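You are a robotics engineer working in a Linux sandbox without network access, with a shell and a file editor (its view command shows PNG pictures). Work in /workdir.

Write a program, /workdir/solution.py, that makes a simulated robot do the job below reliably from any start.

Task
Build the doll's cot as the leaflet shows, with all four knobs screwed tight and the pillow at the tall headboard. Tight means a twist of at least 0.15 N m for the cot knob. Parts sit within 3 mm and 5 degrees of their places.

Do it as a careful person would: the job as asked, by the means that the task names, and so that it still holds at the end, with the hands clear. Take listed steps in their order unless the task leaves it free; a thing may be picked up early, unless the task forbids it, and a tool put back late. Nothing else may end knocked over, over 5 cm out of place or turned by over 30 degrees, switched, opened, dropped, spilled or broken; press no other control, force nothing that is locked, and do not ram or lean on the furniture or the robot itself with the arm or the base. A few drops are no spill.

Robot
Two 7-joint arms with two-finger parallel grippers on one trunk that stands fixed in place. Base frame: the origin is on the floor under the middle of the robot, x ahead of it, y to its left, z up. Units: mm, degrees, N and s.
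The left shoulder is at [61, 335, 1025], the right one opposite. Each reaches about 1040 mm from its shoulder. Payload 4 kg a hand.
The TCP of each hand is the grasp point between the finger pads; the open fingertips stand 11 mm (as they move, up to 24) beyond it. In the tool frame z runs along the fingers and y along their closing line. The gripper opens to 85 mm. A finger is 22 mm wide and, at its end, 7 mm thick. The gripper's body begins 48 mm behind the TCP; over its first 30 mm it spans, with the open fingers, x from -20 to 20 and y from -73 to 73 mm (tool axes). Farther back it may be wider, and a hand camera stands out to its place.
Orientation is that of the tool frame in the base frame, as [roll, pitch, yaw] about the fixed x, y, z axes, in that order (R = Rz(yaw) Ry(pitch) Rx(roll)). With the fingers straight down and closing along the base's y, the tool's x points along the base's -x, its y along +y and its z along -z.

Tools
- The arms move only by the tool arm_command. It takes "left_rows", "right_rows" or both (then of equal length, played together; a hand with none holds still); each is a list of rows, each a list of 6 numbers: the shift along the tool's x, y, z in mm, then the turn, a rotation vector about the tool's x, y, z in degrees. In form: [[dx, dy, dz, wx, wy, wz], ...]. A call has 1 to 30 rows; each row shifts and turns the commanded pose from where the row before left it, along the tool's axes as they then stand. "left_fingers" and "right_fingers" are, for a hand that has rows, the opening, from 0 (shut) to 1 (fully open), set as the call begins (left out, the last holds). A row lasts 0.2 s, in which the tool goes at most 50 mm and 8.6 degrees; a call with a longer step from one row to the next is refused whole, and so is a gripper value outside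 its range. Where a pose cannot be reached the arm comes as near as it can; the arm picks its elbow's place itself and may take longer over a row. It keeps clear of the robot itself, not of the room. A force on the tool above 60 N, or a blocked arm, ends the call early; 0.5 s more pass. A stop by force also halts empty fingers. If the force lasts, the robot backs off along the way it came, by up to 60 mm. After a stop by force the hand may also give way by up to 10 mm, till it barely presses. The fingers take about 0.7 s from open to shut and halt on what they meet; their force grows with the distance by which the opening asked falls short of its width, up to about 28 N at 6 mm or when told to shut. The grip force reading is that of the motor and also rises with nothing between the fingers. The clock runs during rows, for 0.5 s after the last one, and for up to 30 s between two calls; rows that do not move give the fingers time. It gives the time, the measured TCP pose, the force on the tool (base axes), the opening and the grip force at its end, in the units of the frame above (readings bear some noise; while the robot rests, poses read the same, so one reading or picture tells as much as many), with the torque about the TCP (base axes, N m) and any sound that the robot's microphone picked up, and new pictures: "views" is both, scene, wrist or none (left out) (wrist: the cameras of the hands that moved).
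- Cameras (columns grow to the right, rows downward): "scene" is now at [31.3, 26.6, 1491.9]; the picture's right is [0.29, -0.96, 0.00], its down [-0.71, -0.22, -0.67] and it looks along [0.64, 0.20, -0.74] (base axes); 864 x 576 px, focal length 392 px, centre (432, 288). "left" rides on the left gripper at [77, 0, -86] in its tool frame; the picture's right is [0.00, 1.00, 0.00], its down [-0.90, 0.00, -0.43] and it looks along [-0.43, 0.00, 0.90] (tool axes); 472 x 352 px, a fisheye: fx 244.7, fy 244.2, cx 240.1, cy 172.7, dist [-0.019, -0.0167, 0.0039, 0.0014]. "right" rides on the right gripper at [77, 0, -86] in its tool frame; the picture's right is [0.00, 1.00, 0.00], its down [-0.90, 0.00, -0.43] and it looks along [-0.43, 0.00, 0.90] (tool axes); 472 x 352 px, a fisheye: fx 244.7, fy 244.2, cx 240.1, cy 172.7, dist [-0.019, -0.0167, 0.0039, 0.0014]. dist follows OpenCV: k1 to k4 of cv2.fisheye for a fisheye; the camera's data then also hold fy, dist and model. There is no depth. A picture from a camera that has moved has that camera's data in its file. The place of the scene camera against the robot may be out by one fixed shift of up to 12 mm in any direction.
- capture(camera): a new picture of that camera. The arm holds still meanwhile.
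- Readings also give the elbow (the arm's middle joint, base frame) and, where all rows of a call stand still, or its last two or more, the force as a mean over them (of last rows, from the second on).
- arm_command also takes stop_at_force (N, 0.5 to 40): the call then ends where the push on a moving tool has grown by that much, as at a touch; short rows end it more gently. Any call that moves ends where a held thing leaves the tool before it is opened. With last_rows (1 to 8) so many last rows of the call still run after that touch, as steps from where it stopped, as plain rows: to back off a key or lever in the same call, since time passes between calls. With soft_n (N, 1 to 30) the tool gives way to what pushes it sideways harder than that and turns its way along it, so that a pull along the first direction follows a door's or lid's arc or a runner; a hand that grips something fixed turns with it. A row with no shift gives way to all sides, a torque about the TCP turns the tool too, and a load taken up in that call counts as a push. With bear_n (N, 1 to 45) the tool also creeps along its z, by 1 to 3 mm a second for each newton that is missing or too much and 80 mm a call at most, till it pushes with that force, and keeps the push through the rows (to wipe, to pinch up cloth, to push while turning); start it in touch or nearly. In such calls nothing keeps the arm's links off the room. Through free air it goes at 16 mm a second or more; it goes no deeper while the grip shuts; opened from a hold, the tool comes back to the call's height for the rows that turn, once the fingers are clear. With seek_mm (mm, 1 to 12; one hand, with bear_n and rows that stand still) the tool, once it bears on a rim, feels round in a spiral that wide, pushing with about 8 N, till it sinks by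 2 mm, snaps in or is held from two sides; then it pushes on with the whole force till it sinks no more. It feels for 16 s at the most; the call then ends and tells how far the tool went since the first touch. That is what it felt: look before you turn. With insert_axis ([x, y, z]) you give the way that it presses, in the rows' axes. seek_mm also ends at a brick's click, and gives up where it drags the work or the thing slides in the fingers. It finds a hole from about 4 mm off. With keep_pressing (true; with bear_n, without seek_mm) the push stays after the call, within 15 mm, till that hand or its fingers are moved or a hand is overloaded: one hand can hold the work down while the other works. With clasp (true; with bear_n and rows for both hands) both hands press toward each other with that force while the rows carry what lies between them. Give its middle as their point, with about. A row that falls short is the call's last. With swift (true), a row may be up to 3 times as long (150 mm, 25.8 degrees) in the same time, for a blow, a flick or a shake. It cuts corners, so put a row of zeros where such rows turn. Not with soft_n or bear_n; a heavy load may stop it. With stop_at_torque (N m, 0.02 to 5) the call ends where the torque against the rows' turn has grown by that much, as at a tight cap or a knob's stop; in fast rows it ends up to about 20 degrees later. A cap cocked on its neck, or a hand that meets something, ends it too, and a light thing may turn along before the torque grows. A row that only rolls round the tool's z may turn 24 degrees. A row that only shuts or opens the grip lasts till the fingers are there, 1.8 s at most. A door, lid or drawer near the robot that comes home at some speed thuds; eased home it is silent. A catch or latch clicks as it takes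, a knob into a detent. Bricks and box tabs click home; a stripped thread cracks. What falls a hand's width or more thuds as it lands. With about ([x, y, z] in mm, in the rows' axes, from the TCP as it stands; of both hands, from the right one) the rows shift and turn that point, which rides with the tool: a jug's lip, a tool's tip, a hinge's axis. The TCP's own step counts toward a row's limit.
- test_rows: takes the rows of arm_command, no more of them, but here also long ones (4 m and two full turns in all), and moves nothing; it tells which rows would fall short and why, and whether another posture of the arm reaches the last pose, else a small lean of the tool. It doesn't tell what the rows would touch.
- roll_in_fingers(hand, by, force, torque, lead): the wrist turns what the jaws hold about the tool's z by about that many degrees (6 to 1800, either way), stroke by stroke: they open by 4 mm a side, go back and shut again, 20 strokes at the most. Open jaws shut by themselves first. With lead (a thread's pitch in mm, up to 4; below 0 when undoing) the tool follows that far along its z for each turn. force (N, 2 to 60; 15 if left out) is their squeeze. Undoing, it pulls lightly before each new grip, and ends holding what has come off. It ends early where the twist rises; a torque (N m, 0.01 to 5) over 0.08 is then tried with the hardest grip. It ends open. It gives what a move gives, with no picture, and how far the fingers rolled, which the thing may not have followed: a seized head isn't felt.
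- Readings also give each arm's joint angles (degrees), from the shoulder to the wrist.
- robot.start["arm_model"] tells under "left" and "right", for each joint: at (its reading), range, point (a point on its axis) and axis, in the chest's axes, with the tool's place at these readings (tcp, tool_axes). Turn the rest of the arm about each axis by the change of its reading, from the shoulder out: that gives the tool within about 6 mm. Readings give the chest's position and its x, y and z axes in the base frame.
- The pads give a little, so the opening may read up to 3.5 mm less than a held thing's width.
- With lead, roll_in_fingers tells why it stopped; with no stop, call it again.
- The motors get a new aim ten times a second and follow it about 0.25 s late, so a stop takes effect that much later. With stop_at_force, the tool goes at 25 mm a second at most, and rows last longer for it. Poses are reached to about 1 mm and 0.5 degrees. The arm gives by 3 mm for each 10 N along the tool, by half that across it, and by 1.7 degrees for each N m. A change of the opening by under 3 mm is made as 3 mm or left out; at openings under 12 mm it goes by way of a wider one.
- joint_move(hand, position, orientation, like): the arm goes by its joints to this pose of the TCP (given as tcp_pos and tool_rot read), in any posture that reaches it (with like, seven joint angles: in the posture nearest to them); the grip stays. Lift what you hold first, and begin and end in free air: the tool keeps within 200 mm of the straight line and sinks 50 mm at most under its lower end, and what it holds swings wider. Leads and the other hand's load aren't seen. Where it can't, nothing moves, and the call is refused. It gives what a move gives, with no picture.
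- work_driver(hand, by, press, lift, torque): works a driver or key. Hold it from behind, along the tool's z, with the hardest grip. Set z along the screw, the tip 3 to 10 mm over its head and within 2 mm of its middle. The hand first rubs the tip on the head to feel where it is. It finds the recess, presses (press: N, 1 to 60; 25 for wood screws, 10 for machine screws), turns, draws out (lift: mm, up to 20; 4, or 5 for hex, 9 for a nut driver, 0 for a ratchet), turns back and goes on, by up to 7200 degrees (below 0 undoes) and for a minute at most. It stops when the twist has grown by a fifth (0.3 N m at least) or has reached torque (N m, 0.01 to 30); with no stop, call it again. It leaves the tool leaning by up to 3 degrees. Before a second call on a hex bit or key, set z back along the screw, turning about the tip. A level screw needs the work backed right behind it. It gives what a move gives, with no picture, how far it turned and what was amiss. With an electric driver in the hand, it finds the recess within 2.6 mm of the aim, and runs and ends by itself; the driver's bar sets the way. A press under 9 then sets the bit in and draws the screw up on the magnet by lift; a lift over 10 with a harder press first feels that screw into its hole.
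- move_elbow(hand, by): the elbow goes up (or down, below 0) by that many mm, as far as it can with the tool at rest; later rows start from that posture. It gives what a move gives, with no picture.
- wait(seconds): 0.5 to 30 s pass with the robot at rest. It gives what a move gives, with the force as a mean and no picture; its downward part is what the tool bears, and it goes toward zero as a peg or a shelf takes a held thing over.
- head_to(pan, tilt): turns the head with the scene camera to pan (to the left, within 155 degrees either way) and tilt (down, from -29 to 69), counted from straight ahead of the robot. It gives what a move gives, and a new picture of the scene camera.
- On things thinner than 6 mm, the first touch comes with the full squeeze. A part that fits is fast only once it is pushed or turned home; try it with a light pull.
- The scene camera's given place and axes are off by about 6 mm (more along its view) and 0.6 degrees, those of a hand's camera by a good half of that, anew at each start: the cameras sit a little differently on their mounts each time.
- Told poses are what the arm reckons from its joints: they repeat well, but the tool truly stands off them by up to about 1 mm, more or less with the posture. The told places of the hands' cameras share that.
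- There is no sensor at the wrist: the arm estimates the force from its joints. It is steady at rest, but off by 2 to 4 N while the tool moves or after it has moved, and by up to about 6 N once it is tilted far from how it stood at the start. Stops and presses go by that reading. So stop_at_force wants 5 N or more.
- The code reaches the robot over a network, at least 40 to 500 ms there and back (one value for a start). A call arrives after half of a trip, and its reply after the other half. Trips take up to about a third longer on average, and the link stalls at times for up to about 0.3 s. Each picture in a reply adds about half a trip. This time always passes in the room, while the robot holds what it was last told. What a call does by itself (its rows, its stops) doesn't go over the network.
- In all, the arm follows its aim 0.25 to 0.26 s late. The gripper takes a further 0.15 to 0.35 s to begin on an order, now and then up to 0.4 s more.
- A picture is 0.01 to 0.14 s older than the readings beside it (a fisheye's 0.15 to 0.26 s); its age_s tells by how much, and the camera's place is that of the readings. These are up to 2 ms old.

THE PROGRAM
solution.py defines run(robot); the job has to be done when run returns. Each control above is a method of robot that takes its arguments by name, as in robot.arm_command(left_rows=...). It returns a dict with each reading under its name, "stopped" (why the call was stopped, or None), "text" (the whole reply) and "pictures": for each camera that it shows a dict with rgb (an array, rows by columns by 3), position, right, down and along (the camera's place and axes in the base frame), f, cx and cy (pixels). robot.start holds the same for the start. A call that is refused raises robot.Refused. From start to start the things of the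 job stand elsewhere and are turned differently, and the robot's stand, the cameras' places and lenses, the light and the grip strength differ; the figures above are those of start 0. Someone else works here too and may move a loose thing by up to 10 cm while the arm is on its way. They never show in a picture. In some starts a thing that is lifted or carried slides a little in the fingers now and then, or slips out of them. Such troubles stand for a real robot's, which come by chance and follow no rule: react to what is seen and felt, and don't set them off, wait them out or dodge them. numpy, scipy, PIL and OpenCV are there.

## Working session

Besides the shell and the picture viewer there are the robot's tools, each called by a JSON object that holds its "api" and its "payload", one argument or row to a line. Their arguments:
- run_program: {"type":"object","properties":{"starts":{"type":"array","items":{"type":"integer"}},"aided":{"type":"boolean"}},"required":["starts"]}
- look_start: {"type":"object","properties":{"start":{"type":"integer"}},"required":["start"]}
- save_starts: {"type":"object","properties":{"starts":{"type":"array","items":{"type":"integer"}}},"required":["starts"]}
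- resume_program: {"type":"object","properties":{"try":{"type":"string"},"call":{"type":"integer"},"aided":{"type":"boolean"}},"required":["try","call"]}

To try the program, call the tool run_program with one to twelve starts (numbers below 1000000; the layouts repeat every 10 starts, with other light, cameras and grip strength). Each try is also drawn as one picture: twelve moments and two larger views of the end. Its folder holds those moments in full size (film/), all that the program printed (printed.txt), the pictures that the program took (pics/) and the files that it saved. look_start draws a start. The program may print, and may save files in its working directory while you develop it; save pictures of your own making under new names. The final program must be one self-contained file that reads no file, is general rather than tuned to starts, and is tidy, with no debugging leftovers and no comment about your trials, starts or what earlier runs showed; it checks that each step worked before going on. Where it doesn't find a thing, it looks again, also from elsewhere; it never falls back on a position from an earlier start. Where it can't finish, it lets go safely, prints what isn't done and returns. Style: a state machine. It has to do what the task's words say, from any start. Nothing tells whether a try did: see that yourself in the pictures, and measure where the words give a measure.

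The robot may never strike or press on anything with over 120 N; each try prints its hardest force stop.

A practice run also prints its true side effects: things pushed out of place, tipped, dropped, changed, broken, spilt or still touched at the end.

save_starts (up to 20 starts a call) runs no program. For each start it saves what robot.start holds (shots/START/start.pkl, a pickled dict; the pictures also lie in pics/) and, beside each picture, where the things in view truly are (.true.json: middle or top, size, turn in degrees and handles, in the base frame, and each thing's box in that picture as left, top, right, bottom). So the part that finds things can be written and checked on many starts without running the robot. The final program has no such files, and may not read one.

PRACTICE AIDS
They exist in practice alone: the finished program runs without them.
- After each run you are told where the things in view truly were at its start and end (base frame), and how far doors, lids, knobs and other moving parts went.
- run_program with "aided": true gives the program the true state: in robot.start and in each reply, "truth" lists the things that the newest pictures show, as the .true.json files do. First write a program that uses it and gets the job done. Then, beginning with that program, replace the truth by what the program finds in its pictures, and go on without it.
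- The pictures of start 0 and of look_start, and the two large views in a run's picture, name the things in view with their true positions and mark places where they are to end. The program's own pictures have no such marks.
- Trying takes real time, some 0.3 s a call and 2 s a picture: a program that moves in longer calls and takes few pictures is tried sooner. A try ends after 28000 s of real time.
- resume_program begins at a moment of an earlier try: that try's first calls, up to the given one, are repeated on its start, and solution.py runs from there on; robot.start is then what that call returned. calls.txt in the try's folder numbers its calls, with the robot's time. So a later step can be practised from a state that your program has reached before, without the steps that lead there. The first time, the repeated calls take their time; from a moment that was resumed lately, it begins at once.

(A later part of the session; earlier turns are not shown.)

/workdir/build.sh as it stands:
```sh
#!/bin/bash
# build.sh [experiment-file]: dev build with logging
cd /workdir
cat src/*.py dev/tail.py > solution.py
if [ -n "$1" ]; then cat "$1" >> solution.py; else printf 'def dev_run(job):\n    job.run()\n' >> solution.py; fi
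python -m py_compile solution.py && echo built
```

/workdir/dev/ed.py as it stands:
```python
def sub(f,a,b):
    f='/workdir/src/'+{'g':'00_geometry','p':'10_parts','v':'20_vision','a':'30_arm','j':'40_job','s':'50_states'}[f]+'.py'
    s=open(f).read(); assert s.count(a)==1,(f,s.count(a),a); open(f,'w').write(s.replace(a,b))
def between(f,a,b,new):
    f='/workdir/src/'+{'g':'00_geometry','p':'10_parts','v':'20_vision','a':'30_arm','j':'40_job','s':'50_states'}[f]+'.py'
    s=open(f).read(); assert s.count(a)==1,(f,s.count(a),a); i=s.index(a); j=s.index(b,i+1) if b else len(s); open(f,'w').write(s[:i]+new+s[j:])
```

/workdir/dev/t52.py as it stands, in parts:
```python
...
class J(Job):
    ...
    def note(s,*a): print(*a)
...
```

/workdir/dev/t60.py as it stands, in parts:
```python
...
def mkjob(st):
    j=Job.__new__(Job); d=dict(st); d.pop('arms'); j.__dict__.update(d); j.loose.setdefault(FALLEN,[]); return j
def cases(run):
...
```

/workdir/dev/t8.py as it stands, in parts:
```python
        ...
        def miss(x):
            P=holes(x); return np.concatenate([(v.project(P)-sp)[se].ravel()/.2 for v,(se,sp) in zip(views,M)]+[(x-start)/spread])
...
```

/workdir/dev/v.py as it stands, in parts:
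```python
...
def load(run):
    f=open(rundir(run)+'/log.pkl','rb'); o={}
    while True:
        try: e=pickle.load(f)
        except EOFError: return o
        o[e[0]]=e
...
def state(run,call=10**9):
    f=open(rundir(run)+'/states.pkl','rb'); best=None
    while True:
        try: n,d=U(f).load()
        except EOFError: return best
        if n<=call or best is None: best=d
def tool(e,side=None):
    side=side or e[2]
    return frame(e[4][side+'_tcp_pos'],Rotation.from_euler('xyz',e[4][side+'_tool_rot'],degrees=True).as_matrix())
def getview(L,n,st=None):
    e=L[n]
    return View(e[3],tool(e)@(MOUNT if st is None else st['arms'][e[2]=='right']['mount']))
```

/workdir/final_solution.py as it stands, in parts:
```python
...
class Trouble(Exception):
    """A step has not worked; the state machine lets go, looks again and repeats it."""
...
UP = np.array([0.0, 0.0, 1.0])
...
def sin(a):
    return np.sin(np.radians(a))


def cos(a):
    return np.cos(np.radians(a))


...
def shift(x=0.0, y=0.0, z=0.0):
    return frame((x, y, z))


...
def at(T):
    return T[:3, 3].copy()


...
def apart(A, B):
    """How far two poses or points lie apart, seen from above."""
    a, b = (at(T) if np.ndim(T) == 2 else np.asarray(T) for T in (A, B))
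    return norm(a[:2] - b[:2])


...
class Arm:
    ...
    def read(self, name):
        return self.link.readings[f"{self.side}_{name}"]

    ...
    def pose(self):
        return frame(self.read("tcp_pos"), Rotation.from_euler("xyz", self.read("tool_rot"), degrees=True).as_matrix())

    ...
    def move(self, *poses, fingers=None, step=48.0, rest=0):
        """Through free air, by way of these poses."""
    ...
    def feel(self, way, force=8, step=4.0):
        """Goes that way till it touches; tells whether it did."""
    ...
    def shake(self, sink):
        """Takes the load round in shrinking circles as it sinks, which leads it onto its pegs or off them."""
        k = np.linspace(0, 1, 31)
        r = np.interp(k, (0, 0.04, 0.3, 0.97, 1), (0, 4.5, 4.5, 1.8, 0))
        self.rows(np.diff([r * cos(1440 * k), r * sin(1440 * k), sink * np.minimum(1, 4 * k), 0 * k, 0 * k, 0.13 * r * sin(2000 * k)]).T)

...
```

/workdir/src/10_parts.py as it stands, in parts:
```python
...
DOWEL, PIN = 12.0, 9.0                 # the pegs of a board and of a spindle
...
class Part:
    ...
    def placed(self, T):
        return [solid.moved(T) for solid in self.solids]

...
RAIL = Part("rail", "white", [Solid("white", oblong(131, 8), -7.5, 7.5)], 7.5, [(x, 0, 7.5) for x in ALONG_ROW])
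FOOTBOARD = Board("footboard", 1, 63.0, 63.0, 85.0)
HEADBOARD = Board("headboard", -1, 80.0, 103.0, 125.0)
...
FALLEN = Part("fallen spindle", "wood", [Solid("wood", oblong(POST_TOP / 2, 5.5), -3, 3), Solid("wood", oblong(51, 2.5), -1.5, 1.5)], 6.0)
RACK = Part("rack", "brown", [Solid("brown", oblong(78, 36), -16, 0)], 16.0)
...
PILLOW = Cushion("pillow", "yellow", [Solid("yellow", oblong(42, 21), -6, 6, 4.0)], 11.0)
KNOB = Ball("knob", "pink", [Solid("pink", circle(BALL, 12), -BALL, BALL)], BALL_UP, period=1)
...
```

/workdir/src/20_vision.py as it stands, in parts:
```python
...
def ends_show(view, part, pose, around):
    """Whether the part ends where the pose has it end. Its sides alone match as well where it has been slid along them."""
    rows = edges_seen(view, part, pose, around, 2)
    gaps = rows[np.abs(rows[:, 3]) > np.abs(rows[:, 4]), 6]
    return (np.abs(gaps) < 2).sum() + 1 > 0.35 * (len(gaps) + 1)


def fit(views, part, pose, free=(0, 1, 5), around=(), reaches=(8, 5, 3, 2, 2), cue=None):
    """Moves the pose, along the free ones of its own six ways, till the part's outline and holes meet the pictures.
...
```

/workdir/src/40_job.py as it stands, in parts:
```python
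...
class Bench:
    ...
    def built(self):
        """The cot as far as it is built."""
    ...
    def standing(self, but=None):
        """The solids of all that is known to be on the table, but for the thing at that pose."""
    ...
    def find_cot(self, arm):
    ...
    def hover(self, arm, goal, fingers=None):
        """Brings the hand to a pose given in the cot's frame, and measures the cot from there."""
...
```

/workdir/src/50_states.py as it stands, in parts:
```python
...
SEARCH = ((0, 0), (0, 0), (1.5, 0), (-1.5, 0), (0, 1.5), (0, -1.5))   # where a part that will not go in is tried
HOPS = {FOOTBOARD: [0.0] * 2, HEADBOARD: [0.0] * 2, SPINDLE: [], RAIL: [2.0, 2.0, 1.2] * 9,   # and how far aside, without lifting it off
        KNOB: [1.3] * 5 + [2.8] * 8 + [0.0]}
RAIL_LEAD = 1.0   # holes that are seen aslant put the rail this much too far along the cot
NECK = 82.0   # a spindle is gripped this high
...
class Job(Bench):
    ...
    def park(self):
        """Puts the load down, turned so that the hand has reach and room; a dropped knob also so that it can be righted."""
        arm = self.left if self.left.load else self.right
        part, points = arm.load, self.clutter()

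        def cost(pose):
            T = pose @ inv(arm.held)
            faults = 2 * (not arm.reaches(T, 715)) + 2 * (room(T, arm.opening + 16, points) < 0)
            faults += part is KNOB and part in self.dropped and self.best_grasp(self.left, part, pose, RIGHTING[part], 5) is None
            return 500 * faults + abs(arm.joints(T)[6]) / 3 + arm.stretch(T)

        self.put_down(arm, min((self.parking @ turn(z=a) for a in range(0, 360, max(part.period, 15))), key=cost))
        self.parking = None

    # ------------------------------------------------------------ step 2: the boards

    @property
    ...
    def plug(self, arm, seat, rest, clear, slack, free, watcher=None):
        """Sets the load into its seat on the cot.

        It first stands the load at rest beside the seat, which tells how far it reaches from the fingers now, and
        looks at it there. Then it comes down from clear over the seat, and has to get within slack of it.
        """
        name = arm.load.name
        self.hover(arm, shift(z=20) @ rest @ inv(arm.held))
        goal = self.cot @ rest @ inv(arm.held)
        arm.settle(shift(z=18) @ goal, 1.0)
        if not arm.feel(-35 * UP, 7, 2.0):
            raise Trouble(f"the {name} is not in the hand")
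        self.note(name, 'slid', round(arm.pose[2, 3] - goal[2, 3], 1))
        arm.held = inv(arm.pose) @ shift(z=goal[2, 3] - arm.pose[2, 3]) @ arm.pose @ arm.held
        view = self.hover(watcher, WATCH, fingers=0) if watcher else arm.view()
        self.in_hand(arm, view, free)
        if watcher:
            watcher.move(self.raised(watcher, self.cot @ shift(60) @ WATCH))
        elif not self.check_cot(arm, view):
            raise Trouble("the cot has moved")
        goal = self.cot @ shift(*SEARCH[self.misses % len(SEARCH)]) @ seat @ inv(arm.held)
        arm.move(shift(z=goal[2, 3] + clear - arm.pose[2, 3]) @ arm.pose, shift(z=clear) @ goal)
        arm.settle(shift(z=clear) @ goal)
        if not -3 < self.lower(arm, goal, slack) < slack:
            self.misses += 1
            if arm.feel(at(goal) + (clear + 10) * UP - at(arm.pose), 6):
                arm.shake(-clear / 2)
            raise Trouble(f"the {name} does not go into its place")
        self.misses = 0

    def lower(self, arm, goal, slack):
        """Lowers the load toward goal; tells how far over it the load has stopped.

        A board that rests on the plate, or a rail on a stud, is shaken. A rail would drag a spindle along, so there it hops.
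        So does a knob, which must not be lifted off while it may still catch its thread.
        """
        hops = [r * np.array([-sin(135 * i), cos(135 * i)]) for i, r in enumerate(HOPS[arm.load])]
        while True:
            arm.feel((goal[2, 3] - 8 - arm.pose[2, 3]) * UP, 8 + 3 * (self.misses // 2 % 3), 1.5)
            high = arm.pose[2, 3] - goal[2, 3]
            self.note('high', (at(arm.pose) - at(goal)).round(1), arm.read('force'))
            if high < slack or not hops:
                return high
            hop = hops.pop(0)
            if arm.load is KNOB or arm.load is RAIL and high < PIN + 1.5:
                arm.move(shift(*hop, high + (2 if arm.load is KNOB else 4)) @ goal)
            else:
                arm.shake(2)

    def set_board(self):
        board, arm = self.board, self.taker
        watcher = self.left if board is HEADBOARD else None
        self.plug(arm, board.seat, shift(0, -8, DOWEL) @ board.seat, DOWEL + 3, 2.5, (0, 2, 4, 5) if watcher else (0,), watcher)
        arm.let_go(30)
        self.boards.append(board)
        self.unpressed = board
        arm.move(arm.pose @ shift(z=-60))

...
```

```bash
cd /workdir/dev && cat > /tmp/ed4.py <<'EOF'
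exec(open('ed.py').read())
between('s', "HOPS = {", "RAIL_LEAD", """HOPS = {RAIL: [2.0, 2.0, 1.2] * 9, KNOB: [1.3] * 5 + [2.8] * 8 + [0.0]}   # and how far aside, without lifting it off
SHAKES = {FOOTBOARD: 2, HEADBOARD: 2, RAIL: 6}   # and how often it is shaken
""")
between('s', "        hops = [r * np.array", "    def set_board", """        hops = [r * np.array([-sin(135 * i), cos(135 * i)]) for i, r in enumerate(HOPS.get(arm.load, ()))]
        shakes = SHAKES.get(arm.load, 0)
        while True:
            arm.feel((goal[2, 3] - 8 - arm.pose[2, 3]) * UP, 8 + 3 * (self.misses // 2 % 3), 1.5)
            high = arm.pose[2, 3] - goal[2, 3]
            self.note('high', (at(arm.pose) - at(goal)).round(1), arm.read('force'))
            hopping = arm.load is KNOB or arm.load is RAIL and high < PIN + 1.5
            if high < slack or not (hops if hopping else shakes):
                return high
            if hopping:
                arm.move(shift(*hops.pop(0), high + (2 if arm.load is KNOB else 4)) @ goal)
            else:
                shakes -= 1
                arm.shake(2)

""")
sub('s', """        name = arm.load.name
        self.hover(""", """        name = arm.load.name
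        if self.misses:
            self.find_cot(arm)
        self.hover(""")
sub('s', """            raise Trouble(f"the {name} is not in the hand")
""", """            self.misses += 1
            raise Trouble(f"the {name} does not touch the cot")
""")
sub('s', """max(part.period, 15))), key=cost))
        self.parking = None
""", """max(part.period, 15))), key=cost))
        self.parking = None
        if not self.boards:
            self.find_cot(self.left)
""")
EOF
python /tmp/ed4.py; cd ..; sed -n '/def lose/,/def put_down/p' src/40_job.py | head -5; cat > dev/t63.py <<'EOF'
exec(open('/workdir/dev/t60.py').read().split("if __name__")[0])
C=collections.defaultdict(lambda:[0,0]); dev=collections.defaultdict(list)
for run in sys.argv[1:]:
    L,cs=cases(run)
    for n,src,name,s,T in cs:
        st=state(run,n-1); job=mkjob(st); view=getview(L,n,st)
        part=job.built() if name=='cot' else {p.name:p for p in (RAIL,PILLOW,RACK,FOOTBOARD,HEADBOARD,FALLEN,KNOB)}[name]
        but=job.cot if name=='cot' else job.rack if name=='rack' else min(job.loose[part],key=lambda P:apart(P,T)) if job.loose[part] else None
        around=job.standing(but)
        for side,a in zip(('left','right'),st['arms']):
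            if a['load'] and name=='cot': around+=a['load'].placed(tool(L[n],side)@a['held'])
        T2,s2=fit([view],part,T@shift(1,1),around=around)
        dev[name].append((s2-min(s,1),apart(T2,T)))
        if name=='cot' or 'nudge' in src: continue
        for d in [(0,0),(30,0),(-30,0),(87,0),(-87,0),(96,0),(-48,0)]:
            G=T@shift(*d); T2,s2=fit([view],part,G,around=around)
            ok=s2>(0.4 if name=='rack' else .55) and apart(T2,G)<9 and ends_show(view,part,T2,around)
            C[name,d][0]+=ok; C[name,d][1]+=1
            if d==(0,0) and not ok: print('REJECT',run,n,name,s2)
for k,v in sorted(C.items()):
    if v[0] or k[1]==(0,0): print(k,v)
for k,v in dev.items(): print(k,np.percentile(v,[0,5,50,95,100],axis=0).T.round(2).tolist())
EOF
R=$(ls runs | grep '^048_'); B=$(ls runs | grep '^040_'); python dev/t63.py $R > /tmp/a.log 2>&1 & python dev/t63.py $B > /tmp/b.log 2>&1; wait; tail -n 40 /tmp/a.log /tmp/b.log
```

```text
    def lose(self, arm):
        """Opens the fingers, and notes what they held as loose where it was last."""
        part, T = arm.load, arm.pose @ arm.held
        self.note('LOST', part.name, at(T))
        arm.let_go(arm.width + 14)
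==> /tmp/a.log <==
('footboard', (0, 0)) [np.int64(14), 14]
('headboard', (0, 0)) [np.int64(14), 14]
('knob', (0, 0)) [np.int64(63), 63]
('pillow', (0, 0)) [np.int64(14), 14]
('rack', (0, 0)) [np.int64(97), 97]
('rail', (0, 0)) [np.int64(49), 49]
('rail', (30, 0)) [np.int64(2), 49]
('rail', (87, 0)) [np.int64(3), 49]
('rail', (96, 0)) [np.int64(3), 49]
rail [[-0.0, 0.0, 0.0, 0.0, 0.0], [0.0, 0.0, 0.0, 0.01, 0.01]]
footboard [[-0.0, -0.0, 0.0, 0.0, 0.0], [0.0, 0.0, 0.0, 0.0, 0.01]]
cot [[-0.03, -0.02, -0.0, 0.0, 0.02], [0.0, 0.0, 0.0, 0.01, 0.15]]
headboard [[-0.01, -0.01, 0.0, 0.0, 0.0], [0.0, 0.0, 0.0, 0.02, 0.03]]
rack [[-0.03, -0.0, 0.0, 0.0, 0.02], [0.0, 0.0, 0.0, 0.03, 0.56]]
knob [[0.0, 0.0, 0.0, 0.0, 0.0], [0.0, 0.0, 0.0, 0.01, 0.01]]
pillow [[-0.0, 0.0, 0.0, 0.0, 0.0], [0.0, 0.0, 0.0, 0.01, 0.01]]

==> /tmp/b.log <==
('footboard', (0, 0)) [np.int64(12), 12]
('headboard', (0, 0)) [np.int64(14), 14]
('knob', (0, 0)) [np.int64(62), 62]
('pillow', (0, 0)) [np.int64(13), 13]
('rack', (0, 0)) [np.int64(98), 98]
('rail', (0, 0)) [np.int64(50), 50]
('rail', (30, 0)) [np.int64(2), 50]
rail [[0.0, 0.0, 0.0, 0.05, 0.24], [0.0, 0.0, 0.0, 0.01, 0.01]]
footboard [[0.0, 0.0, 0.02, 0.06, 0.07], [0.0, 0.0, 0.0, 0.01, 0.01]]
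cot [[-0.04, -0.0, 0.04, 0.17, 0.41], [0.0, 0.0, 0.0, 0.02, 2.41]]
headboard [[0.0, 0.0, 0.05, 0.08, 0.09], [0.0, 0.0, 0.01, 0.01, 0.01]]
rack [[-0.04, -0.0, 0.0, 0.0, 0.02], [0.0, 0.0, 0.0, 0.05, 0.14]]
knob [[0.0, 0.0, 0.0, 0.0, 0.0], [0.0, 0.0, 0.0, 0.01, 0.01]]
pillow [[-0.02, 0.0, 0.0, 0.0, 0.0], [0.0, 0.0, 0.0, 0.01, 0.01]]
```

```bash
cd /workdir && cp -r src old/src_ctx10b && ./build.sh
```

```text
built
```

{"api": "run_program", "payload": {
  "starts": [79,80,81,82,83,84,85,86,87,88,89,90],
  "aided": true
}}

```text
start 79: the program ran to its end; ended at 2283 s after 1056 calls; force stops 0; side effects: none; picture: runs/052_start79/film.png
truly, at the start (base frame, mm): cot base middle [739.0, 268.0, 764.0], turned -89.0 degrees; cot headboard middle [811.0, 508.0, 748.0], turned -171.0 degrees; cot footboard middle [826.0, -28.0, 748.0], turned -177.0 degrees; cot spindle middle [580.0, 565.0, 798.0], turned -90.0 degrees; cot spindle middle [580.0, 525.0, 798.0], turned -90.0 degrees; cot spindle middle [580.0, 485.0, 798.0], turned -90.0 degrees; cot spindle middle [580.0, 445.0, 798.0], turned -90.0 degrees; cot spindle middle [620.0, 565.0, 798.0], turned -90.0 degrees; cot spindle middle [620.0, 525.0, 798.0], turned -90.0 degrees; cot spindle middle [620.0, 485.0, 798.0], turned -90.0 degrees; cot spindle middle [620.0, 445.0, 798.0], turned -90.0 degrees; cot rail middle [550.0, 258.0, 747.0], turned -81.0 degrees; cot rail middle [632.0, 143.0, 747.0], turned -90.0 degrees; cot pillow middle [564.0, -94.0, 751.0], turned 42.0 degrees; cot knob middle [550.0, 63.0, 754.0], turned -166.0 degrees; cot knob middle [689.0, -53.0, 754.0], turned -93.0 degrees
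truly, at the end (base frame, mm): cot base middle [619.0, 264.0, 764.0], turned -88.0 degrees; cot headboard middle [622.0, 142.0, 828.0], turned -88.0 degrees; cot footboard middle [616.0, 386.0, 820.0], turned 91.0 degrees; cot spindle middle [552.0, 335.0, 814.0], turned -88.0 degrees; cot spindle middle [554.0, 238.0, 814.0], turned -88.0 degrees; cot spindle middle [683.0, 338.0, 814.0], turned -88.0 degrees; cot spindle middle [686.0, 242.0, 814.0], turned -88.0 degrees; cot spindle middle [553.0, 286.0, 814.0], turned -89.0 degrees; cot spindle middle [556.0, 190.0, 814.0], turned -88.0 degrees; cot spindle middle [684.0, 290.0, 814.0], turned -89.0 degrees; cot spindle middle [687.0, 194.0, 814.0], turned -86.0 degrees; cot rail middle [684.0, 266.0, 864.0], turned 92.0 degrees; cot rail middle [553.0, 262.0, 864.0], turned -88.0 degrees; cot pillow middle [620.0, 180.0, 799.0], turned 91.0 degrees; cot knob middle [550.0, 384.0, 886.0], turned -143.0 degrees; cot knob middle [682.0, 388.0, 886.0], turned -112.0 degrees
END []

start 80: the program ran to its end; ended at 2133 s after 963 calls; force stops 0; side effects: none; picture: runs/052_start80/film.png
truly, at the start (base frame, mm): cot base middle [803.0, 255.0, 764.0], turned -98.0 degrees; cot headboard middle [749.0, 549.0, 748.0], turned -168.0 degrees; cot footboard middle [829.0, -23.0, 748.0], turned -147.0 degrees; cot spindle middle [580.0, 565.0, 798.0], turned -90.0 degrees; cot spindle middle [580.0, 525.0, 798.0], turned -90.0 degrees; cot spindle middle [580.0, 485.0, 798.0], turned -90.0 degrees; cot spindle middle [580.0, 445.0, 798.0], turned -90.0 degrees; cot spindle middle [620.0, 565.0, 798.0], turned -90.0 degrees; cot spindle middle [620.0, 525.0, 798.0], turned -90.0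 degrees; cot spindle middle [620.0, 485.0, 798.0], turned -90.0 degrees; cot spindle middle [620.0, 445.0, 798.0], turned -90.0 degrees; cot rail middle [555.0, 241.0, 747.0], turned -78.0 degrees; cot rail middle [632.0, 232.0, 747.0], turned 95.0 degrees; cot pillow middle [641.0, -93.0, 751.0], turned -64.0 degrees; cot knob middle [538.0, 73.0, 754.0], turned 165.0 degrees; cot knob middle [556.0, -6.0, 754.0], turned -109.0 degrees
truly, at the end (base frame, mm): cot base middle [619.0, 267.0, 764.0], turned -90.0 degrees; cot headboard middle [619.0, 145.0, 828.0], turned -90.0 degrees; cot footboard middle [618.0, 388.0, 820.0], turned 90.0 degrees; cot spindle middle [553.0, 338.0, 814.0], turned -90.0 degrees; cot spindle middle [553.0, 242.0, 814.0], turned -90.0 degrees; cot spindle middle [685.0, 338.0, 814.0], turned -90.0 degrees; cot spindle middle [685.0, 242.0, 814.0], turned -89.0 degrees; cot spindle middle [553.0, 290.0, 814.0], turned -90.0 degrees; cot spindle middle [553.0, 194.0, 814.0], turned -90.0 degrees; cot spindle middle [685.0, 291.0, 814.0], turned -90.0 degrees; cot spindle middle [685.0, 195.0, 814.0], turned -90.0 degrees; cot rail middle [684.0, 266.0, 864.0], turned 90.0 degrees; cot rail middle [553.0, 266.0, 864.0], turned -90.0 degrees; cot pillow middle [618.0, 183.0, 799.0], turned -89.0 degrees; cot knob middle [552.0, 388.0, 886.0], turned -174.0 degrees; cot knob middle [684.0, 388.0, 886.0], turned -133.0 degrees
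END []

start 81: the program ran to its end; ended at 2028 s after 1009 calls; force stops 0; side effects: none; picture: runs/052_start81/film.png
truly, at the start (base frame, mm): cot base middle [735.0, 249.0, 764.0], turned -91.0 degrees; cot headboard middle [775.0, 521.0, 748.0], turned -176.0 degrees; cot footboard middle [764.0, -11.0, 748.0], turned 153.0 degrees; cot spindle middle [580.0, 565.0, 798.0], turned -90.0 degrees; cot spindle middle [580.0, 525.0, 798.0], turned -90.0 degrees; cot spindle middle [580.0, 485.0, 798.0], turned -90.0 degrees; cot spindle middle [580.0, 445.0, 798.0], turned -90.0 degrees; cot spindle middle [620.0, 565.0, 798.0], turned -90.0 degrees; cot spindle middle [620.0, 525.0, 798.0], turned -90.0 degrees; cot spindle middle [620.0, 485.0, 798.0], turned -90.0 degrees; cot spindle middle [620.0, 445.0, 798.0], turned -90.0 degrees; cot rail middle [575.0, 248.0, 747.0], turned -91.0 degrees; cot rail middle [616.0, 248.0, 747.0], turned -93.0 degrees; cot pillow middle [601.0, -153.0, 751.0], turned 114.0 degrees; cot knob middle [598.0, -7.0, 754.0], turned -113.0 degrees; cot knob middle [535.0, 69.0, 754.0], turned -106.0 degrees
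truly, at the end (base frame, mm): cot base middle [636.0, 272.0, 764.0], turned -97.0 degrees; cot headboard middle [621.0, 151.0, 828.0], turned -97.0 degrees; cot footboard middle [651.0, 393.0, 820.0], turned 83.0 degrees; cot spindle middle [580.0, 352.0, 814.0], turned -97.0 degrees; cot spindle middle [568.0, 256.0, 814.0], turned -97.0 degrees; cot spindle middle [711.0, 335.0, 814.0], turned -97.0 degrees; cot spindle middle [699.0, 240.0, 814.0], turned -97.0 degrees; cot spindle middle [574.0, 304.0, 814.0], turned -97.0 degrees; cot spindle middle [562.0, 209.0, 814.0], turned -97.0 degrees; cot spindle middle [705.0, 288.0, 814.0], turned -97.0 degrees; cot spindle middle [693.0, 193.0, 814.0], turned -97.0 degrees; cot rail middle [571.0, 280.0, 864.0], turned 83.0 degrees; cot rail middle [702.0, 264.0, 864.0], turned 83.0 degrees; cot pillow middle [626.0, 190.0, 799.0], turned 83.0 degrees; cot knob middle [716.0, 385.0, 886.0], turned -150.0 degrees; cot knob middle [585.0, 401.0, 886.0], turned -114.0 degrees
END []

start 82: the program ran to its end; ended at 2215 s after 1013 calls; force stops 0; side effects: none; picture: runs/052_start82/film.png
truly, at the start (base frame, mm): cot base middle [734.0, 256.0, 764.0], turned -94.0 degrees; cot headboard middle [771.0, 552.0, 748.0], turned -174.0 degrees; cot footboard middle [893.0, -17.0, 748.0], turned -147.0 degrees; cot spindle middle [580.0, 565.0, 798.0], turned -90.0 degrees; cot spindle middle [580.0, 525.0, 798.0], turned -90.0 degrees; cot spindle middle [580.0, 485.0, 798.0], turned -90.0 degrees; cot spindle middle [580.0, 445.0, 798.0], turned -90.0 degrees; cot spindle middle [620.0, 565.0, 798.0], turned -90.0 degrees; cot spindle middle [620.0, 525.0, 798.0], turned -90.0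 degrees; cot spindle middle [620.0, 485.0, 798.0], turned -90.0 degrees; cot spindle middle [620.0, 445.0, 798.0], turned -90.0 degrees; cot rail middle [564.0, 210.0, 747.0], turned -98.0 degrees; cot rail middle [620.0, 250.0, 747.0], turned -90.0 degrees; cot pillow middle [650.0, -159.0, 751.0], turned 13.0 degrees; cot knob middle [635.0, -49.0, 754.0], turned -161.0 degrees; cot knob middle [580.0, 0.0, 754.0], turned -7.0 degrees
truly, at the end (base frame, mm): cot base middle [619.0, 266.0, 764.0], turned -89.0 degrees; cot headboard middle [621.0, 144.0, 828.0], turned -89.0 degrees; cot footboard middle [617.0, 388.0, 820.0], turned 91.0 degrees; cot spindle middle [553.0, 337.0, 814.0], turned -89.0 degrees; cot spindle middle [554.0, 241.0, 814.0], turned -89.0 degrees; cot spindle middle [684.0, 339.0, 814.0], turned -89.0 degrees; cot spindle middle [686.0, 243.0, 814.0], turned -89.0 degrees; cot spindle middle [553.0, 289.0, 814.0], turned -89.0 degrees; cot spindle middle [554.0, 193.0, 814.0], turned -89.0 degrees; cot spindle middle [685.0, 291.0, 814.0], turned -89.0 degrees; cot spindle middle [686.0, 195.0, 814.0], turned -89.0 degrees; cot rail middle [554.0, 264.0, 864.0], turned 91.0 degrees; cot rail middle [685.0, 267.0, 864.0], turned 91.0 degrees; cot pillow middle [621.0, 182.0, 799.0], turned -89.0 degrees; cot knob middle [555.0, 143.0, 886.0], turned 171.0 degrees; cot knob middle [551.0, 386.0, 886.0], turned -23.0 degrees
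END []

start 83: the program ran to its end; ended at 2319 s after 995 calls; force stops 0; side effects: none; picture: runs/052_start83/film.png
truly, at the start (base frame, mm): cot base middle [780.0, 239.0, 764.0], turned 2.0 degrees; cot headboard middle [816.0, 544.0, 748.0], turned -172.0 degrees; cot footboard middle [803.0, 3.0, 748.0], turned -152.0 degrees; cot spindle middle [580.0, 565.0, 798.0], turned -90.0 degrees; cot spindle middle [580.0, 525.0, 798.0], turned -90.0 degrees; cot spindle middle [580.0, 485.0, 798.0], turned -90.0 degrees; cot spindle middle [580.0, 445.0, 798.0], turned -90.0 degrees; cot spindle middle [620.0, 565.0, 798.0], turned -90.0 degrees; cot spindle middle [620.0, 525.0, 798.0], turned -90.0 degrees; cot spindle middle [620.0, 485.0, 798.0], turned -90.0 degrees; cot spindle middle [620.0, 445.0, 798.0], turned -90.0 degrees; cot rail middle [545.0, 230.0, 747.0], turned -82.0 degrees; cot rail middle [609.0, 260.0, 747.0], turned -87.0 degrees; cot pillow middle [588.0, -109.0, 751.0], turned -98.0 degrees; cot knob middle [686.0, 117.0, 754.0], turned 94.0 degrees; cot knob middle [569.0, 38.0, 754.0], turned 47.0 degrees
truly, at the end (base frame, mm): cot base middle [618.0, 263.0, 764.0], turned -88.0 degrees; cot headboard middle [623.0, 141.0, 828.0], turned -88.0 degrees; cot footboard middle [613.0, 385.0, 820.0], turned 92.0 degrees; cot spindle middle [549.0, 332.0, 814.0], turned -88.0 degrees; cot spindle middle [553.0, 236.0, 814.0], turned -88.0 degrees; cot spindle middle [682.0, 337.0, 814.0], turned -89.0 degrees; cot spindle middle [685.0, 241.0, 814.0], turned -88.0 degrees; cot spindle middle [552.0, 285.0, 814.0], turned -88.0 degrees; cot spindle middle [555.0, 189.0, 814.0], turned -88.0 degrees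; cot spindle middle [683.0, 289.0, 814.0], turned -88.0 degrees; cot spindle middle [687.0, 193.0, 814.0], turned -88.0 degrees; cot rail middle [552.0, 260.0, 864.0], turned 92.0 degrees; cot rail middle [684.0, 265.0, 864.0], turned 92.0 degrees; cot pillow middle [620.0, 180.0, 799.0], turned -88.0 degrees; cot knob middle [679.0, 387.0, 886.0], turned 54.0 degrees; cot knob middle [548.0, 382.0, 886.0], turned 99.0 degrees
END []

start 84: the program ran to its end; ended at 2087 s after 950 calls; force stops 0; side effects: none; picture: runs/052_start84/film.png
truly, at the start (base frame, mm): cot base middle [762.0, 248.0, 764.0], turned 72.0 degrees; cot headboard middle [780.0, 531.0, 748.0], turned 176.0 degrees; cot footboard middle [830.0, -10.0, 748.0], turned -178.0 degrees; cot spindle middle [580.0, 565.0, 798.0], turned -90.0 degrees; cot spindle middle [580.0, 525.0, 798.0], turned -90.0 degrees; cot spindle middle [580.0, 485.0, 798.0], turned -90.0 degrees; cot spindle middle [580.0, 445.0, 798.0], turned -90.0 degrees; cot spindle middle [620.0, 565.0, 798.0], turned -90.0 degrees; cot spindle middle [620.0, 525.0, 798.0], turned -90.0 degrees; cot spindle middle [620.0, 485.0, 798.0], turned -90.0 degrees; cot spindle middle [620.0, 445.0, 798.0], turned -90.0 degrees; cot rail middle [554.0, 271.0, 747.0], turned -78.0 degrees; cot rail middle [620.0, 250.0, 747.0], turned -90.0 degrees; cot pillow middle [574.0, -70.0, 751.0], turned 100.0 degrees; cot knob middle [565.0, 71.0, 754.0], turned -98.0 degrees; cot knob middle [614.0, 37.0, 754.0], turned -172.0 degrees
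truly, at the end (base frame, mm): cot base middle [622.0, 264.0, 764.0], turned 91.0 degrees; cot headboard middle [624.0, 141.0, 828.0], turned -89.0 degrees; cot footboard middle [618.0, 385.0, 820.0], turned 91.0 degrees; cot spindle middle [554.0, 334.0, 814.0], turned -89.0 degrees; cot spindle middle [557.0, 238.0, 814.0], turned -89.0 degrees; cot spindle middle [686.0, 337.0, 814.0], turned -89.0 degrees; cot spindle middle [688.0, 241.0, 814.0], turned -89.0 degrees; cot spindle middle [556.0, 286.0, 814.0], turned -89.0 degrees; cot spindle middle [557.0, 190.0, 814.0], turned -88.0 degrees; cot spindle middle [687.0, 289.0, 814.0], turned -88.0 degrees; cot spindle middle [689.0, 193.0, 814.0], turned -89.0 degrees; cot rail middle [556.0, 262.0, 864.0], turned 92.0 degrees; cot rail middle [687.0, 265.0, 864.0], turned 92.0 degrees; cot pillow middle [623.0, 180.0, 799.0], turned 92.0 degrees; cot knob middle [552.0, 384.0, 886.0], turned -80.0 degrees; cot knob middle [558.0, 140.0, 886.0], turned 173.0 degrees
END []

start 85: the program ran to its end; ended at 2560 s after 1117 calls; force stops 0; side effects: none; picture: runs/052_start85/film.png
truly, at the start (base frame, mm): cot base middle [776.0, 226.0, 764.0], turned -87.0 degrees; cot headboard middle [776.0, 521.0, 748.0], turned 159.0 degrees; cot footboard middle [737.0, -38.0, 748.0], turned -161.0 degrees; cot spindle middle [580.0, 565.0, 798.0], turned -90.0 degrees; cot spindle middle [580.0, 525.0, 798.0], turned -90.0 degrees; cot spindle middle [580.0, 485.0, 798.0], turned -90.0 degrees; cot spindle middle [580.0, 445.0, 798.0], turned -90.0 degrees; cot spindle middle [620.0, 565.0, 798.0], turned -90.0 degrees; cot spindle middle [620.0, 525.0, 798.0], turned -90.0 degrees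; cot spindle middle [620.0, 485.0, 798.0], turned -90.0 degrees; cot spindle middle [620.0, 445.0, 798.0], turned -90.0 degrees; cot rail middle [531.0, 296.0, 747.0], turned -91.0 degrees; cot rail middle [651.0, 307.0, 747.0], turned -92.0 degrees; cot pillow middle [585.0, -81.0, 751.0], turned 114.0 degrees; cot knob middle [566.0, 80.0, 754.0], turned -162.0 degrees; cot knob middle [543.0, 4.0, 754.0], turned 177.0 degrees
truly, at the end (base frame, mm): cot base middle [623.0, 265.0, 764.0], turned -88.0 degrees; cot headboard middle [627.0, 143.0, 828.0], turned -88.0 degrees; cot footboard middle [618.0, 387.0, 820.0], turned 92.0 degrees; cot spindle middle [555.0, 335.0, 814.0], turned -88.0 degrees; cot spindle middle [558.0, 239.0, 814.0], turned -88.0 degrees; cot spindle middle [687.0, 339.0, 814.0], turned -87.0 degrees; cot spindle middle [690.0, 243.0, 814.0], turned -88.0 degrees; cot spindle middle [557.0, 287.0, 814.0], turned -88.0 degrees; cot spindle middle [560.0, 191.0, 814.0], turned -88.0 degrees; cot spindle middle [688.0, 291.0, 814.0], turned -87.0 degrees; cot spindle middle [692.0, 196.0, 814.0], turned -88.0 degrees; cot rail middle [557.0, 263.0, 864.0], turned 92.0 degrees; cot rail middle [689.0, 268.0, 864.0], turned -88.0 degrees; cot pillow middle [625.0, 182.0, 799.0], turned 93.0 degrees; cot knob middle [552.0, 385.0, 886.0], turned -169.0 degrees; cot knob middle [684.0, 389.0, 886.0], turned 157.0 degrees
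[83 182.0] LOST knob [580.51 130.44 756.47]
clear_way: the grip does not hold
END []

start 86: the program ran to its end; ended at 2324 s after 1008 calls; force stops 0; side effects: none; picture: runs/052_start86/film.png
truly, at the start (base frame, mm): cot base middle [779.0, 288.0, 764.0], turned 2.0 degrees; cot headboard middle [736.0, 548.0, 748.0], turned 168.0 degrees; cot footboard middle [809.0, -13.0, 748.0], turned -162.0 degrees; cot spindle middle [580.0, 565.0, 798.0], turned -90.0 degrees; cot spindle middle [580.0, 525.0, 798.0], turned -90.0 degrees; cot spindle middle [580.0, 485.0, 798.0], turned -90.0 degrees; cot spindle middle [580.0, 445.0, 798.0], turned -90.0 degrees; cot spindle middle [620.0, 565.0, 798.0], turned -90.0 degrees; cot spindle middle [620.0, 525.0, 798.0], turned -90.0 degrees; cot spindle middle [620.0, 485.0, 798.0], turned -90.0 degrees; cot spindle middle [620.0, 445.0, 798.0], turned -90.0 degrees; cot rail middle [533.0, 266.0, 747.0], turned -91.0 degrees; cot rail middle [599.0, 286.0, 747.0], turned -82.0 degrees; cot pillow middle [644.0, -87.0, 751.0], turned -179.0 degrees; cot knob middle [616.0, 0.0, 754.0], turned -24.0 degrees; cot knob middle [542.0, 33.0, 754.0], turned -62.0 degrees
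truly, at the end (base frame, mm): cot base middle [619.0, 264.0, 764.0], turned -88.0 degrees; cot headboard middle [623.0, 142.0, 828.0], turned -88.0 degrees; cot footboard middle [615.0, 386.0, 820.0], turned 92.0 degrees; cot spindle middle [551.0, 334.0, 814.0], turned -88.0 degrees; cot spindle middle [554.0, 238.0, 814.0], turned -88.0 degrees; cot spindle middle [683.0, 338.0, 814.0], turned -88.0 degrees; cot spindle middle [686.0, 242.0, 814.0], turned -88.0 degrees; cot spindle middle [553.0, 286.0, 814.0], turned -88.0 degrees; cot spindle middle [555.0, 190.0, 814.0], turned -88.0 degrees; cot spindle middle [684.0, 290.0, 814.0], turned -88.0 degrees; cot spindle middle [687.0, 194.0, 814.0], turned -88.0 degrees; cot rail middle [685.0, 266.0, 864.0], turned 92.0 degrees; cot rail middle [553.0, 261.0, 864.0], turned 92.0 degrees; cot pillow middle [621.0, 180.0, 799.0], turned -88.0 degrees; cot knob middle [689.0, 144.0, 886.0], turned -27.0 degrees; cot knob middle [549.0, 383.0, 886.0], turned -70.0 degrees
END []

start 87: the program ran to its end; ended at 2319 s after 1020 calls; force stops 0; side effects: none; picture: runs/052_start87/film.png
truly, at the start (base frame, mm): cot base middle [807.0, 230.0, 764.0], turned 98.0 degrees; cot headboard middle [752.0, 539.0, 748.0], turned -165.0 degrees; cot footboard middle [823.0, -25.0, 748.0], turned -154.0 degrees; cot spindle middle [580.0, 565.0, 798.0], turned -90.0 degrees; cot spindle middle [580.0, 525.0, 798.0], turned -90.0 degrees; cot spindle middle [580.0, 485.0, 798.0], turned -90.0 degrees; cot spindle middle [580.0, 445.0, 798.0], turned -90.0 degrees; cot spindle middle [620.0, 565.0, 798.0], turned -90.0 degrees; cot spindle middle [620.0, 525.0, 798.0], turned -90.0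 degrees; cot spindle middle [620.0, 485.0, 798.0], turned -90.0 degrees; cot spindle middle [620.0, 445.0, 798.0], turned -90.0 degrees; cot rail middle [535.0, 215.0, 747.0], turned -89.0 degrees; cot rail middle [577.0, 261.0, 747.0], turned -93.0 degrees; cot pillow middle [652.0, -94.0, 751.0], turned 44.0 degrees; cot knob middle [643.0, 18.0, 754.0], turned -72.0 degrees; cot knob middle [572.0, -35.0, 754.0], turned -175.0 degrees
truly, at the end (base frame, mm): cot base middle [625.0, 265.0, 764.0], turned 92.0 degrees; cot headboard middle [629.0, 143.0, 828.0], turned -88.0 degrees; cot footboard middle [620.0, 386.0, 820.0], turned 92.0 degrees; cot spindle middle [557.0, 334.0, 814.0], turned -88.0 degrees; cot spindle middle [560.0, 238.0, 814.0], turned -88.0 degrees; cot spindle middle [689.0, 339.0, 814.0], turned -88.0 degrees; cot spindle middle [692.0, 243.0, 814.0], turned -88.0 degrees; cot spindle middle [558.0, 286.0, 814.0], turned -88.0 degrees; cot spindle middle [562.0, 190.0, 814.0], turned -88.0 degrees; cot spindle middle [690.0, 291.0, 814.0], turned -88.0 degrees; cot spindle middle [694.0, 195.0, 814.0], turned -88.0 degrees; cot rail middle [691.0, 266.0, 864.0], turned 92.0 degrees; cot rail middle [559.0, 262.0, 864.0], turned 92.0 degrees; cot pillow middle [627.0, 182.0, 799.0], turned 91.0 degrees; cot knob middle [563.0, 141.0, 886.0], turned -78.0 degrees; cot knob middle [686.0, 388.0, 886.0], turned -175.0 degrees
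END []

start 88: the program ran to its end; ended at 2661 s after 1295 calls; force stops 0; side effects: none; picture: runs/052_start88/film.png
truly, at the start (base frame, mm): cot base middle [789.0, 234.0, 764.0], turned 0.0 degrees; cot headboard middle [765.0, 528.0, 748.0], turned -150.0 degrees; cot footboard middle [818.0, 42.0, 748.0], turned -159.0 degrees; cot spindle middle [580.0, 565.0, 798.0], turned -90.0 degrees; cot spindle middle [580.0, 525.0, 798.0], turned -90.0 degrees; cot spindle middle [580.0, 485.0, 798.0], turned -90.0 degrees; cot spindle middle [580.0, 445.0, 798.0], turned -90.0 degrees; cot spindle middle [620.0, 565.0, 798.0], turned -90.0 degrees; cot spindle middle [620.0, 525.0, 798.0], turned -90.0 degrees; cot spindle middle [620.0, 485.0, 798.0], turned -90.0 degrees; cot spindle middle [620.0, 445.0, 798.0], turned -90.0 degrees; cot rail middle [563.0, 265.0, 747.0], turned 95.0 degrees; cot rail middle [609.0, 225.0, 747.0], turned -91.0 degrees; cot pillow middle [600.0, -58.0, 751.0], turned -93.0 degrees; cot knob middle [589.0, 0.0, 754.0], turned -66.0 degrees; cot knob middle [650.0, 121.0, 754.0], turned 167.0 degrees
truly, at the end (base frame, mm): cot base middle [621.0, 267.0, 764.0], turned -88.0 degrees; cot headboard middle [626.0, 145.0, 828.0], turned -88.0 degrees; cot footboard middle [616.0, 389.0, 820.0], turned 92.0 degrees; cot spindle middle [553.0, 336.0, 814.0], turned -87.0 degrees; cot spindle middle [556.0, 240.0, 814.0], turned -88.0 degrees; cot spindle middle [684.0, 341.0, 814.0], turned -70.0 degrees; cot spindle middle [688.0, 245.0, 814.0], turned -75.0 degrees; cot spindle middle [554.0, 288.0, 814.0], turned -88.0 degrees; cot spindle middle [558.0, 192.0, 814.0], turned -88.0 degrees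; cot spindle middle [686.0, 293.0, 814.0], turned -88.0 degrees; cot spindle middle [690.0, 197.0, 814.0], turned -87.0 degrees; cot rail middle [555.0, 264.0, 864.0], turned -88.0 degrees; cot rail middle [687.0, 269.0, 864.0], turned 92.0 degrees; cot pillow middle [624.0, 184.0, 799.0], turned -88.0 degrees; cot knob middle [682.0, 391.0, 886.0], turned -20.0 degrees; cot knob middle [550.0, 386.0, 886.0], turned 99.0 degrees
[610 1157.8] LOST knob [677.15 393.13 888.5 ]
set_knob: the knob is not on its stud
fetch_knob: the fingers met something over the knob
fetch_knob: the knob does not stay where it was seen
fetch_knob: the knob is not between the fingers
END []

start 89: the program ran to its end; ended at 2245 s after 1080 calls; force stops 0; side effects: none; picture: runs/052_start89/film.png
truly, at the start (base frame, mm): cot base middle [739.0, 268.0, 764.0], turned -89.0 degrees; cot headboard middle [811.0, 508.0, 748.0], turned -171.0 degrees; cot footboard middle [826.0, -28.0, 748.0], turned -177.0 degrees; cot spindle middle [580.0, 565.0, 798.0], turned -90.0 degrees; cot spindle middle [580.0, 525.0, 798.0], turned -90.0 degrees; cot spindle middle [580.0, 485.0, 798.0], turned -90.0 degrees; cot spindle middle [580.0, 445.0, 798.0], turned -90.0 degrees; cot spindle middle [620.0, 565.0, 798.0], turned -90.0 degrees; cot spindle middle [620.0, 525.0, 798.0], turned -90.0 degrees; cot spindle middle [620.0, 485.0, 798.0], turned -90.0 degrees; cot spindle middle [620.0, 445.0, 798.0], turned -90.0 degrees; cot rail middle [550.0, 258.0, 747.0], turned -81.0 degrees; cot rail middle [632.0, 143.0, 747.0], turned -90.0 degrees; cot pillow middle [564.0, -94.0, 751.0], turned 42.0 degrees; cot knob middle [550.0, 63.0, 754.0], turned -166.0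 degrees; cot knob middle [689.0, -53.0, 754.0], turned -93.0 degrees
truly, at the end (base frame, mm): cot base middle [622.0, 265.0, 764.0], turned -88.0 degrees; cot headboard middle [627.0, 143.0, 828.0], turned -88.0 degrees; cot footboard middle [617.0, 387.0, 820.0], turned 92.0 degrees; cot spindle middle [554.0, 335.0, 814.0], turned -88.0 degrees; cot spindle middle [557.0, 238.0, 814.0], turned -87.0 degrees; cot spindle middle [686.0, 339.0, 814.0], turned -88.0 degrees; cot spindle middle [689.0, 244.0, 814.0], turned -86.0 degrees; cot spindle middle [556.0, 286.0, 814.0], turned -88.0 degrees; cot spindle middle [559.0, 190.0, 814.0], turned -87.0 degrees; cot spindle middle [687.0, 292.0, 814.0], turned -88.0 degrees; cot spindle middle [691.0, 196.0, 814.0], turned -88.0 degrees; cot rail middle [557.0, 262.0, 864.0], turned 92.0 degrees; cot rail middle [688.0, 268.0, 864.0], turned -88.0 degrees; cot pillow middle [625.0, 182.0, 799.0], turned 93.0 degrees; cot knob middle [551.0, 384.0, 886.0], turned -138.0 degrees; cot knob middle [683.0, 389.0, 886.0], turned -95.0 degrees
set_knob: the knob does not go into its place
END []

start 90: the program ran to its end; ended at 2324 s after 986 calls; force stops 0; side effects: none; picture: runs/052_start90/film.png
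truly, at the start (base frame, mm): cot base middle [803.0, 255.0, 764.0], turned -98.0 degrees; cot headboard middle [749.0, 549.0, 748.0], turned -168.0 degrees; cot footboard middle [829.0, -23.0, 748.0], turned -147.0 degrees; cot spindle middle [580.0, 565.0, 798.0], turned -90.0 degrees; cot spindle middle [580.0, 525.0, 798.0], turned -90.0 degrees; cot spindle middle [580.0, 485.0, 798.0], turned -90.0 degrees; cot spindle middle [580.0, 445.0, 798.0], turned -90.0 degrees; cot spindle middle [620.0, 565.0, 798.0], turned -90.0 degrees; cot spindle middle [620.0, 525.0, 798.0], turned -90.0 degrees; cot spindle middle [620.0, 485.0, 798.0], turned -90.0 degrees; cot spindle middle [620.0, 445.0, 798.0], turned -90.0 degrees; cot rail middle [555.0, 241.0, 747.0], turned -78.0 degrees; cot rail middle [632.0, 232.0, 747.0], turned 95.0 degrees; cot pillow middle [641.0, -93.0, 751.0], turned -64.0 degrees; cot knob middle [538.0, 73.0, 754.0], turned 165.0 degrees; cot knob middle [556.0, -6.0, 754.0], turned -109.0 degrees
truly, at the end (base frame, mm): cot base middle [621.0, 266.0, 764.0], turned -89.0 degrees; cot headboard middle [622.0, 144.0, 828.0], turned -90.0 degrees; cot footboard middle [619.0, 388.0, 820.0], turned 91.0 degrees; cot spindle middle [554.0, 338.0, 814.0], turned -100.0 degrees; cot spindle middle [555.0, 242.0, 814.0], turned -90.0 degrees; cot spindle middle [685.0, 339.0, 814.0], turned -89.0 degrees; cot spindle middle [687.0, 243.0, 814.0], turned -88.0 degrees; cot spindle middle [555.0, 290.0, 814.0], turned -89.0 degrees; cot spindle middle [556.0, 194.0, 814.0], turned -90.0 degrees; cot spindle middle [686.0, 291.0, 814.0], turned -89.0 degrees; cot spindle middle [688.0, 195.0, 814.0], turned -88.0 degrees; cot rail middle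 [686.0, 266.0, 864.0], turned 91.0 degrees; cot rail middle [555.0, 266.0, 864.0], turned -89.0 degrees; cot pillow middle [620.0, 182.0, 799.0], turned -89.0 degrees; cot knob middle [553.0, 387.0, 886.0], turned -170.0 degrees; cot knob middle [685.0, 389.0, 886.0], turned -114.0 degrees
END []
```

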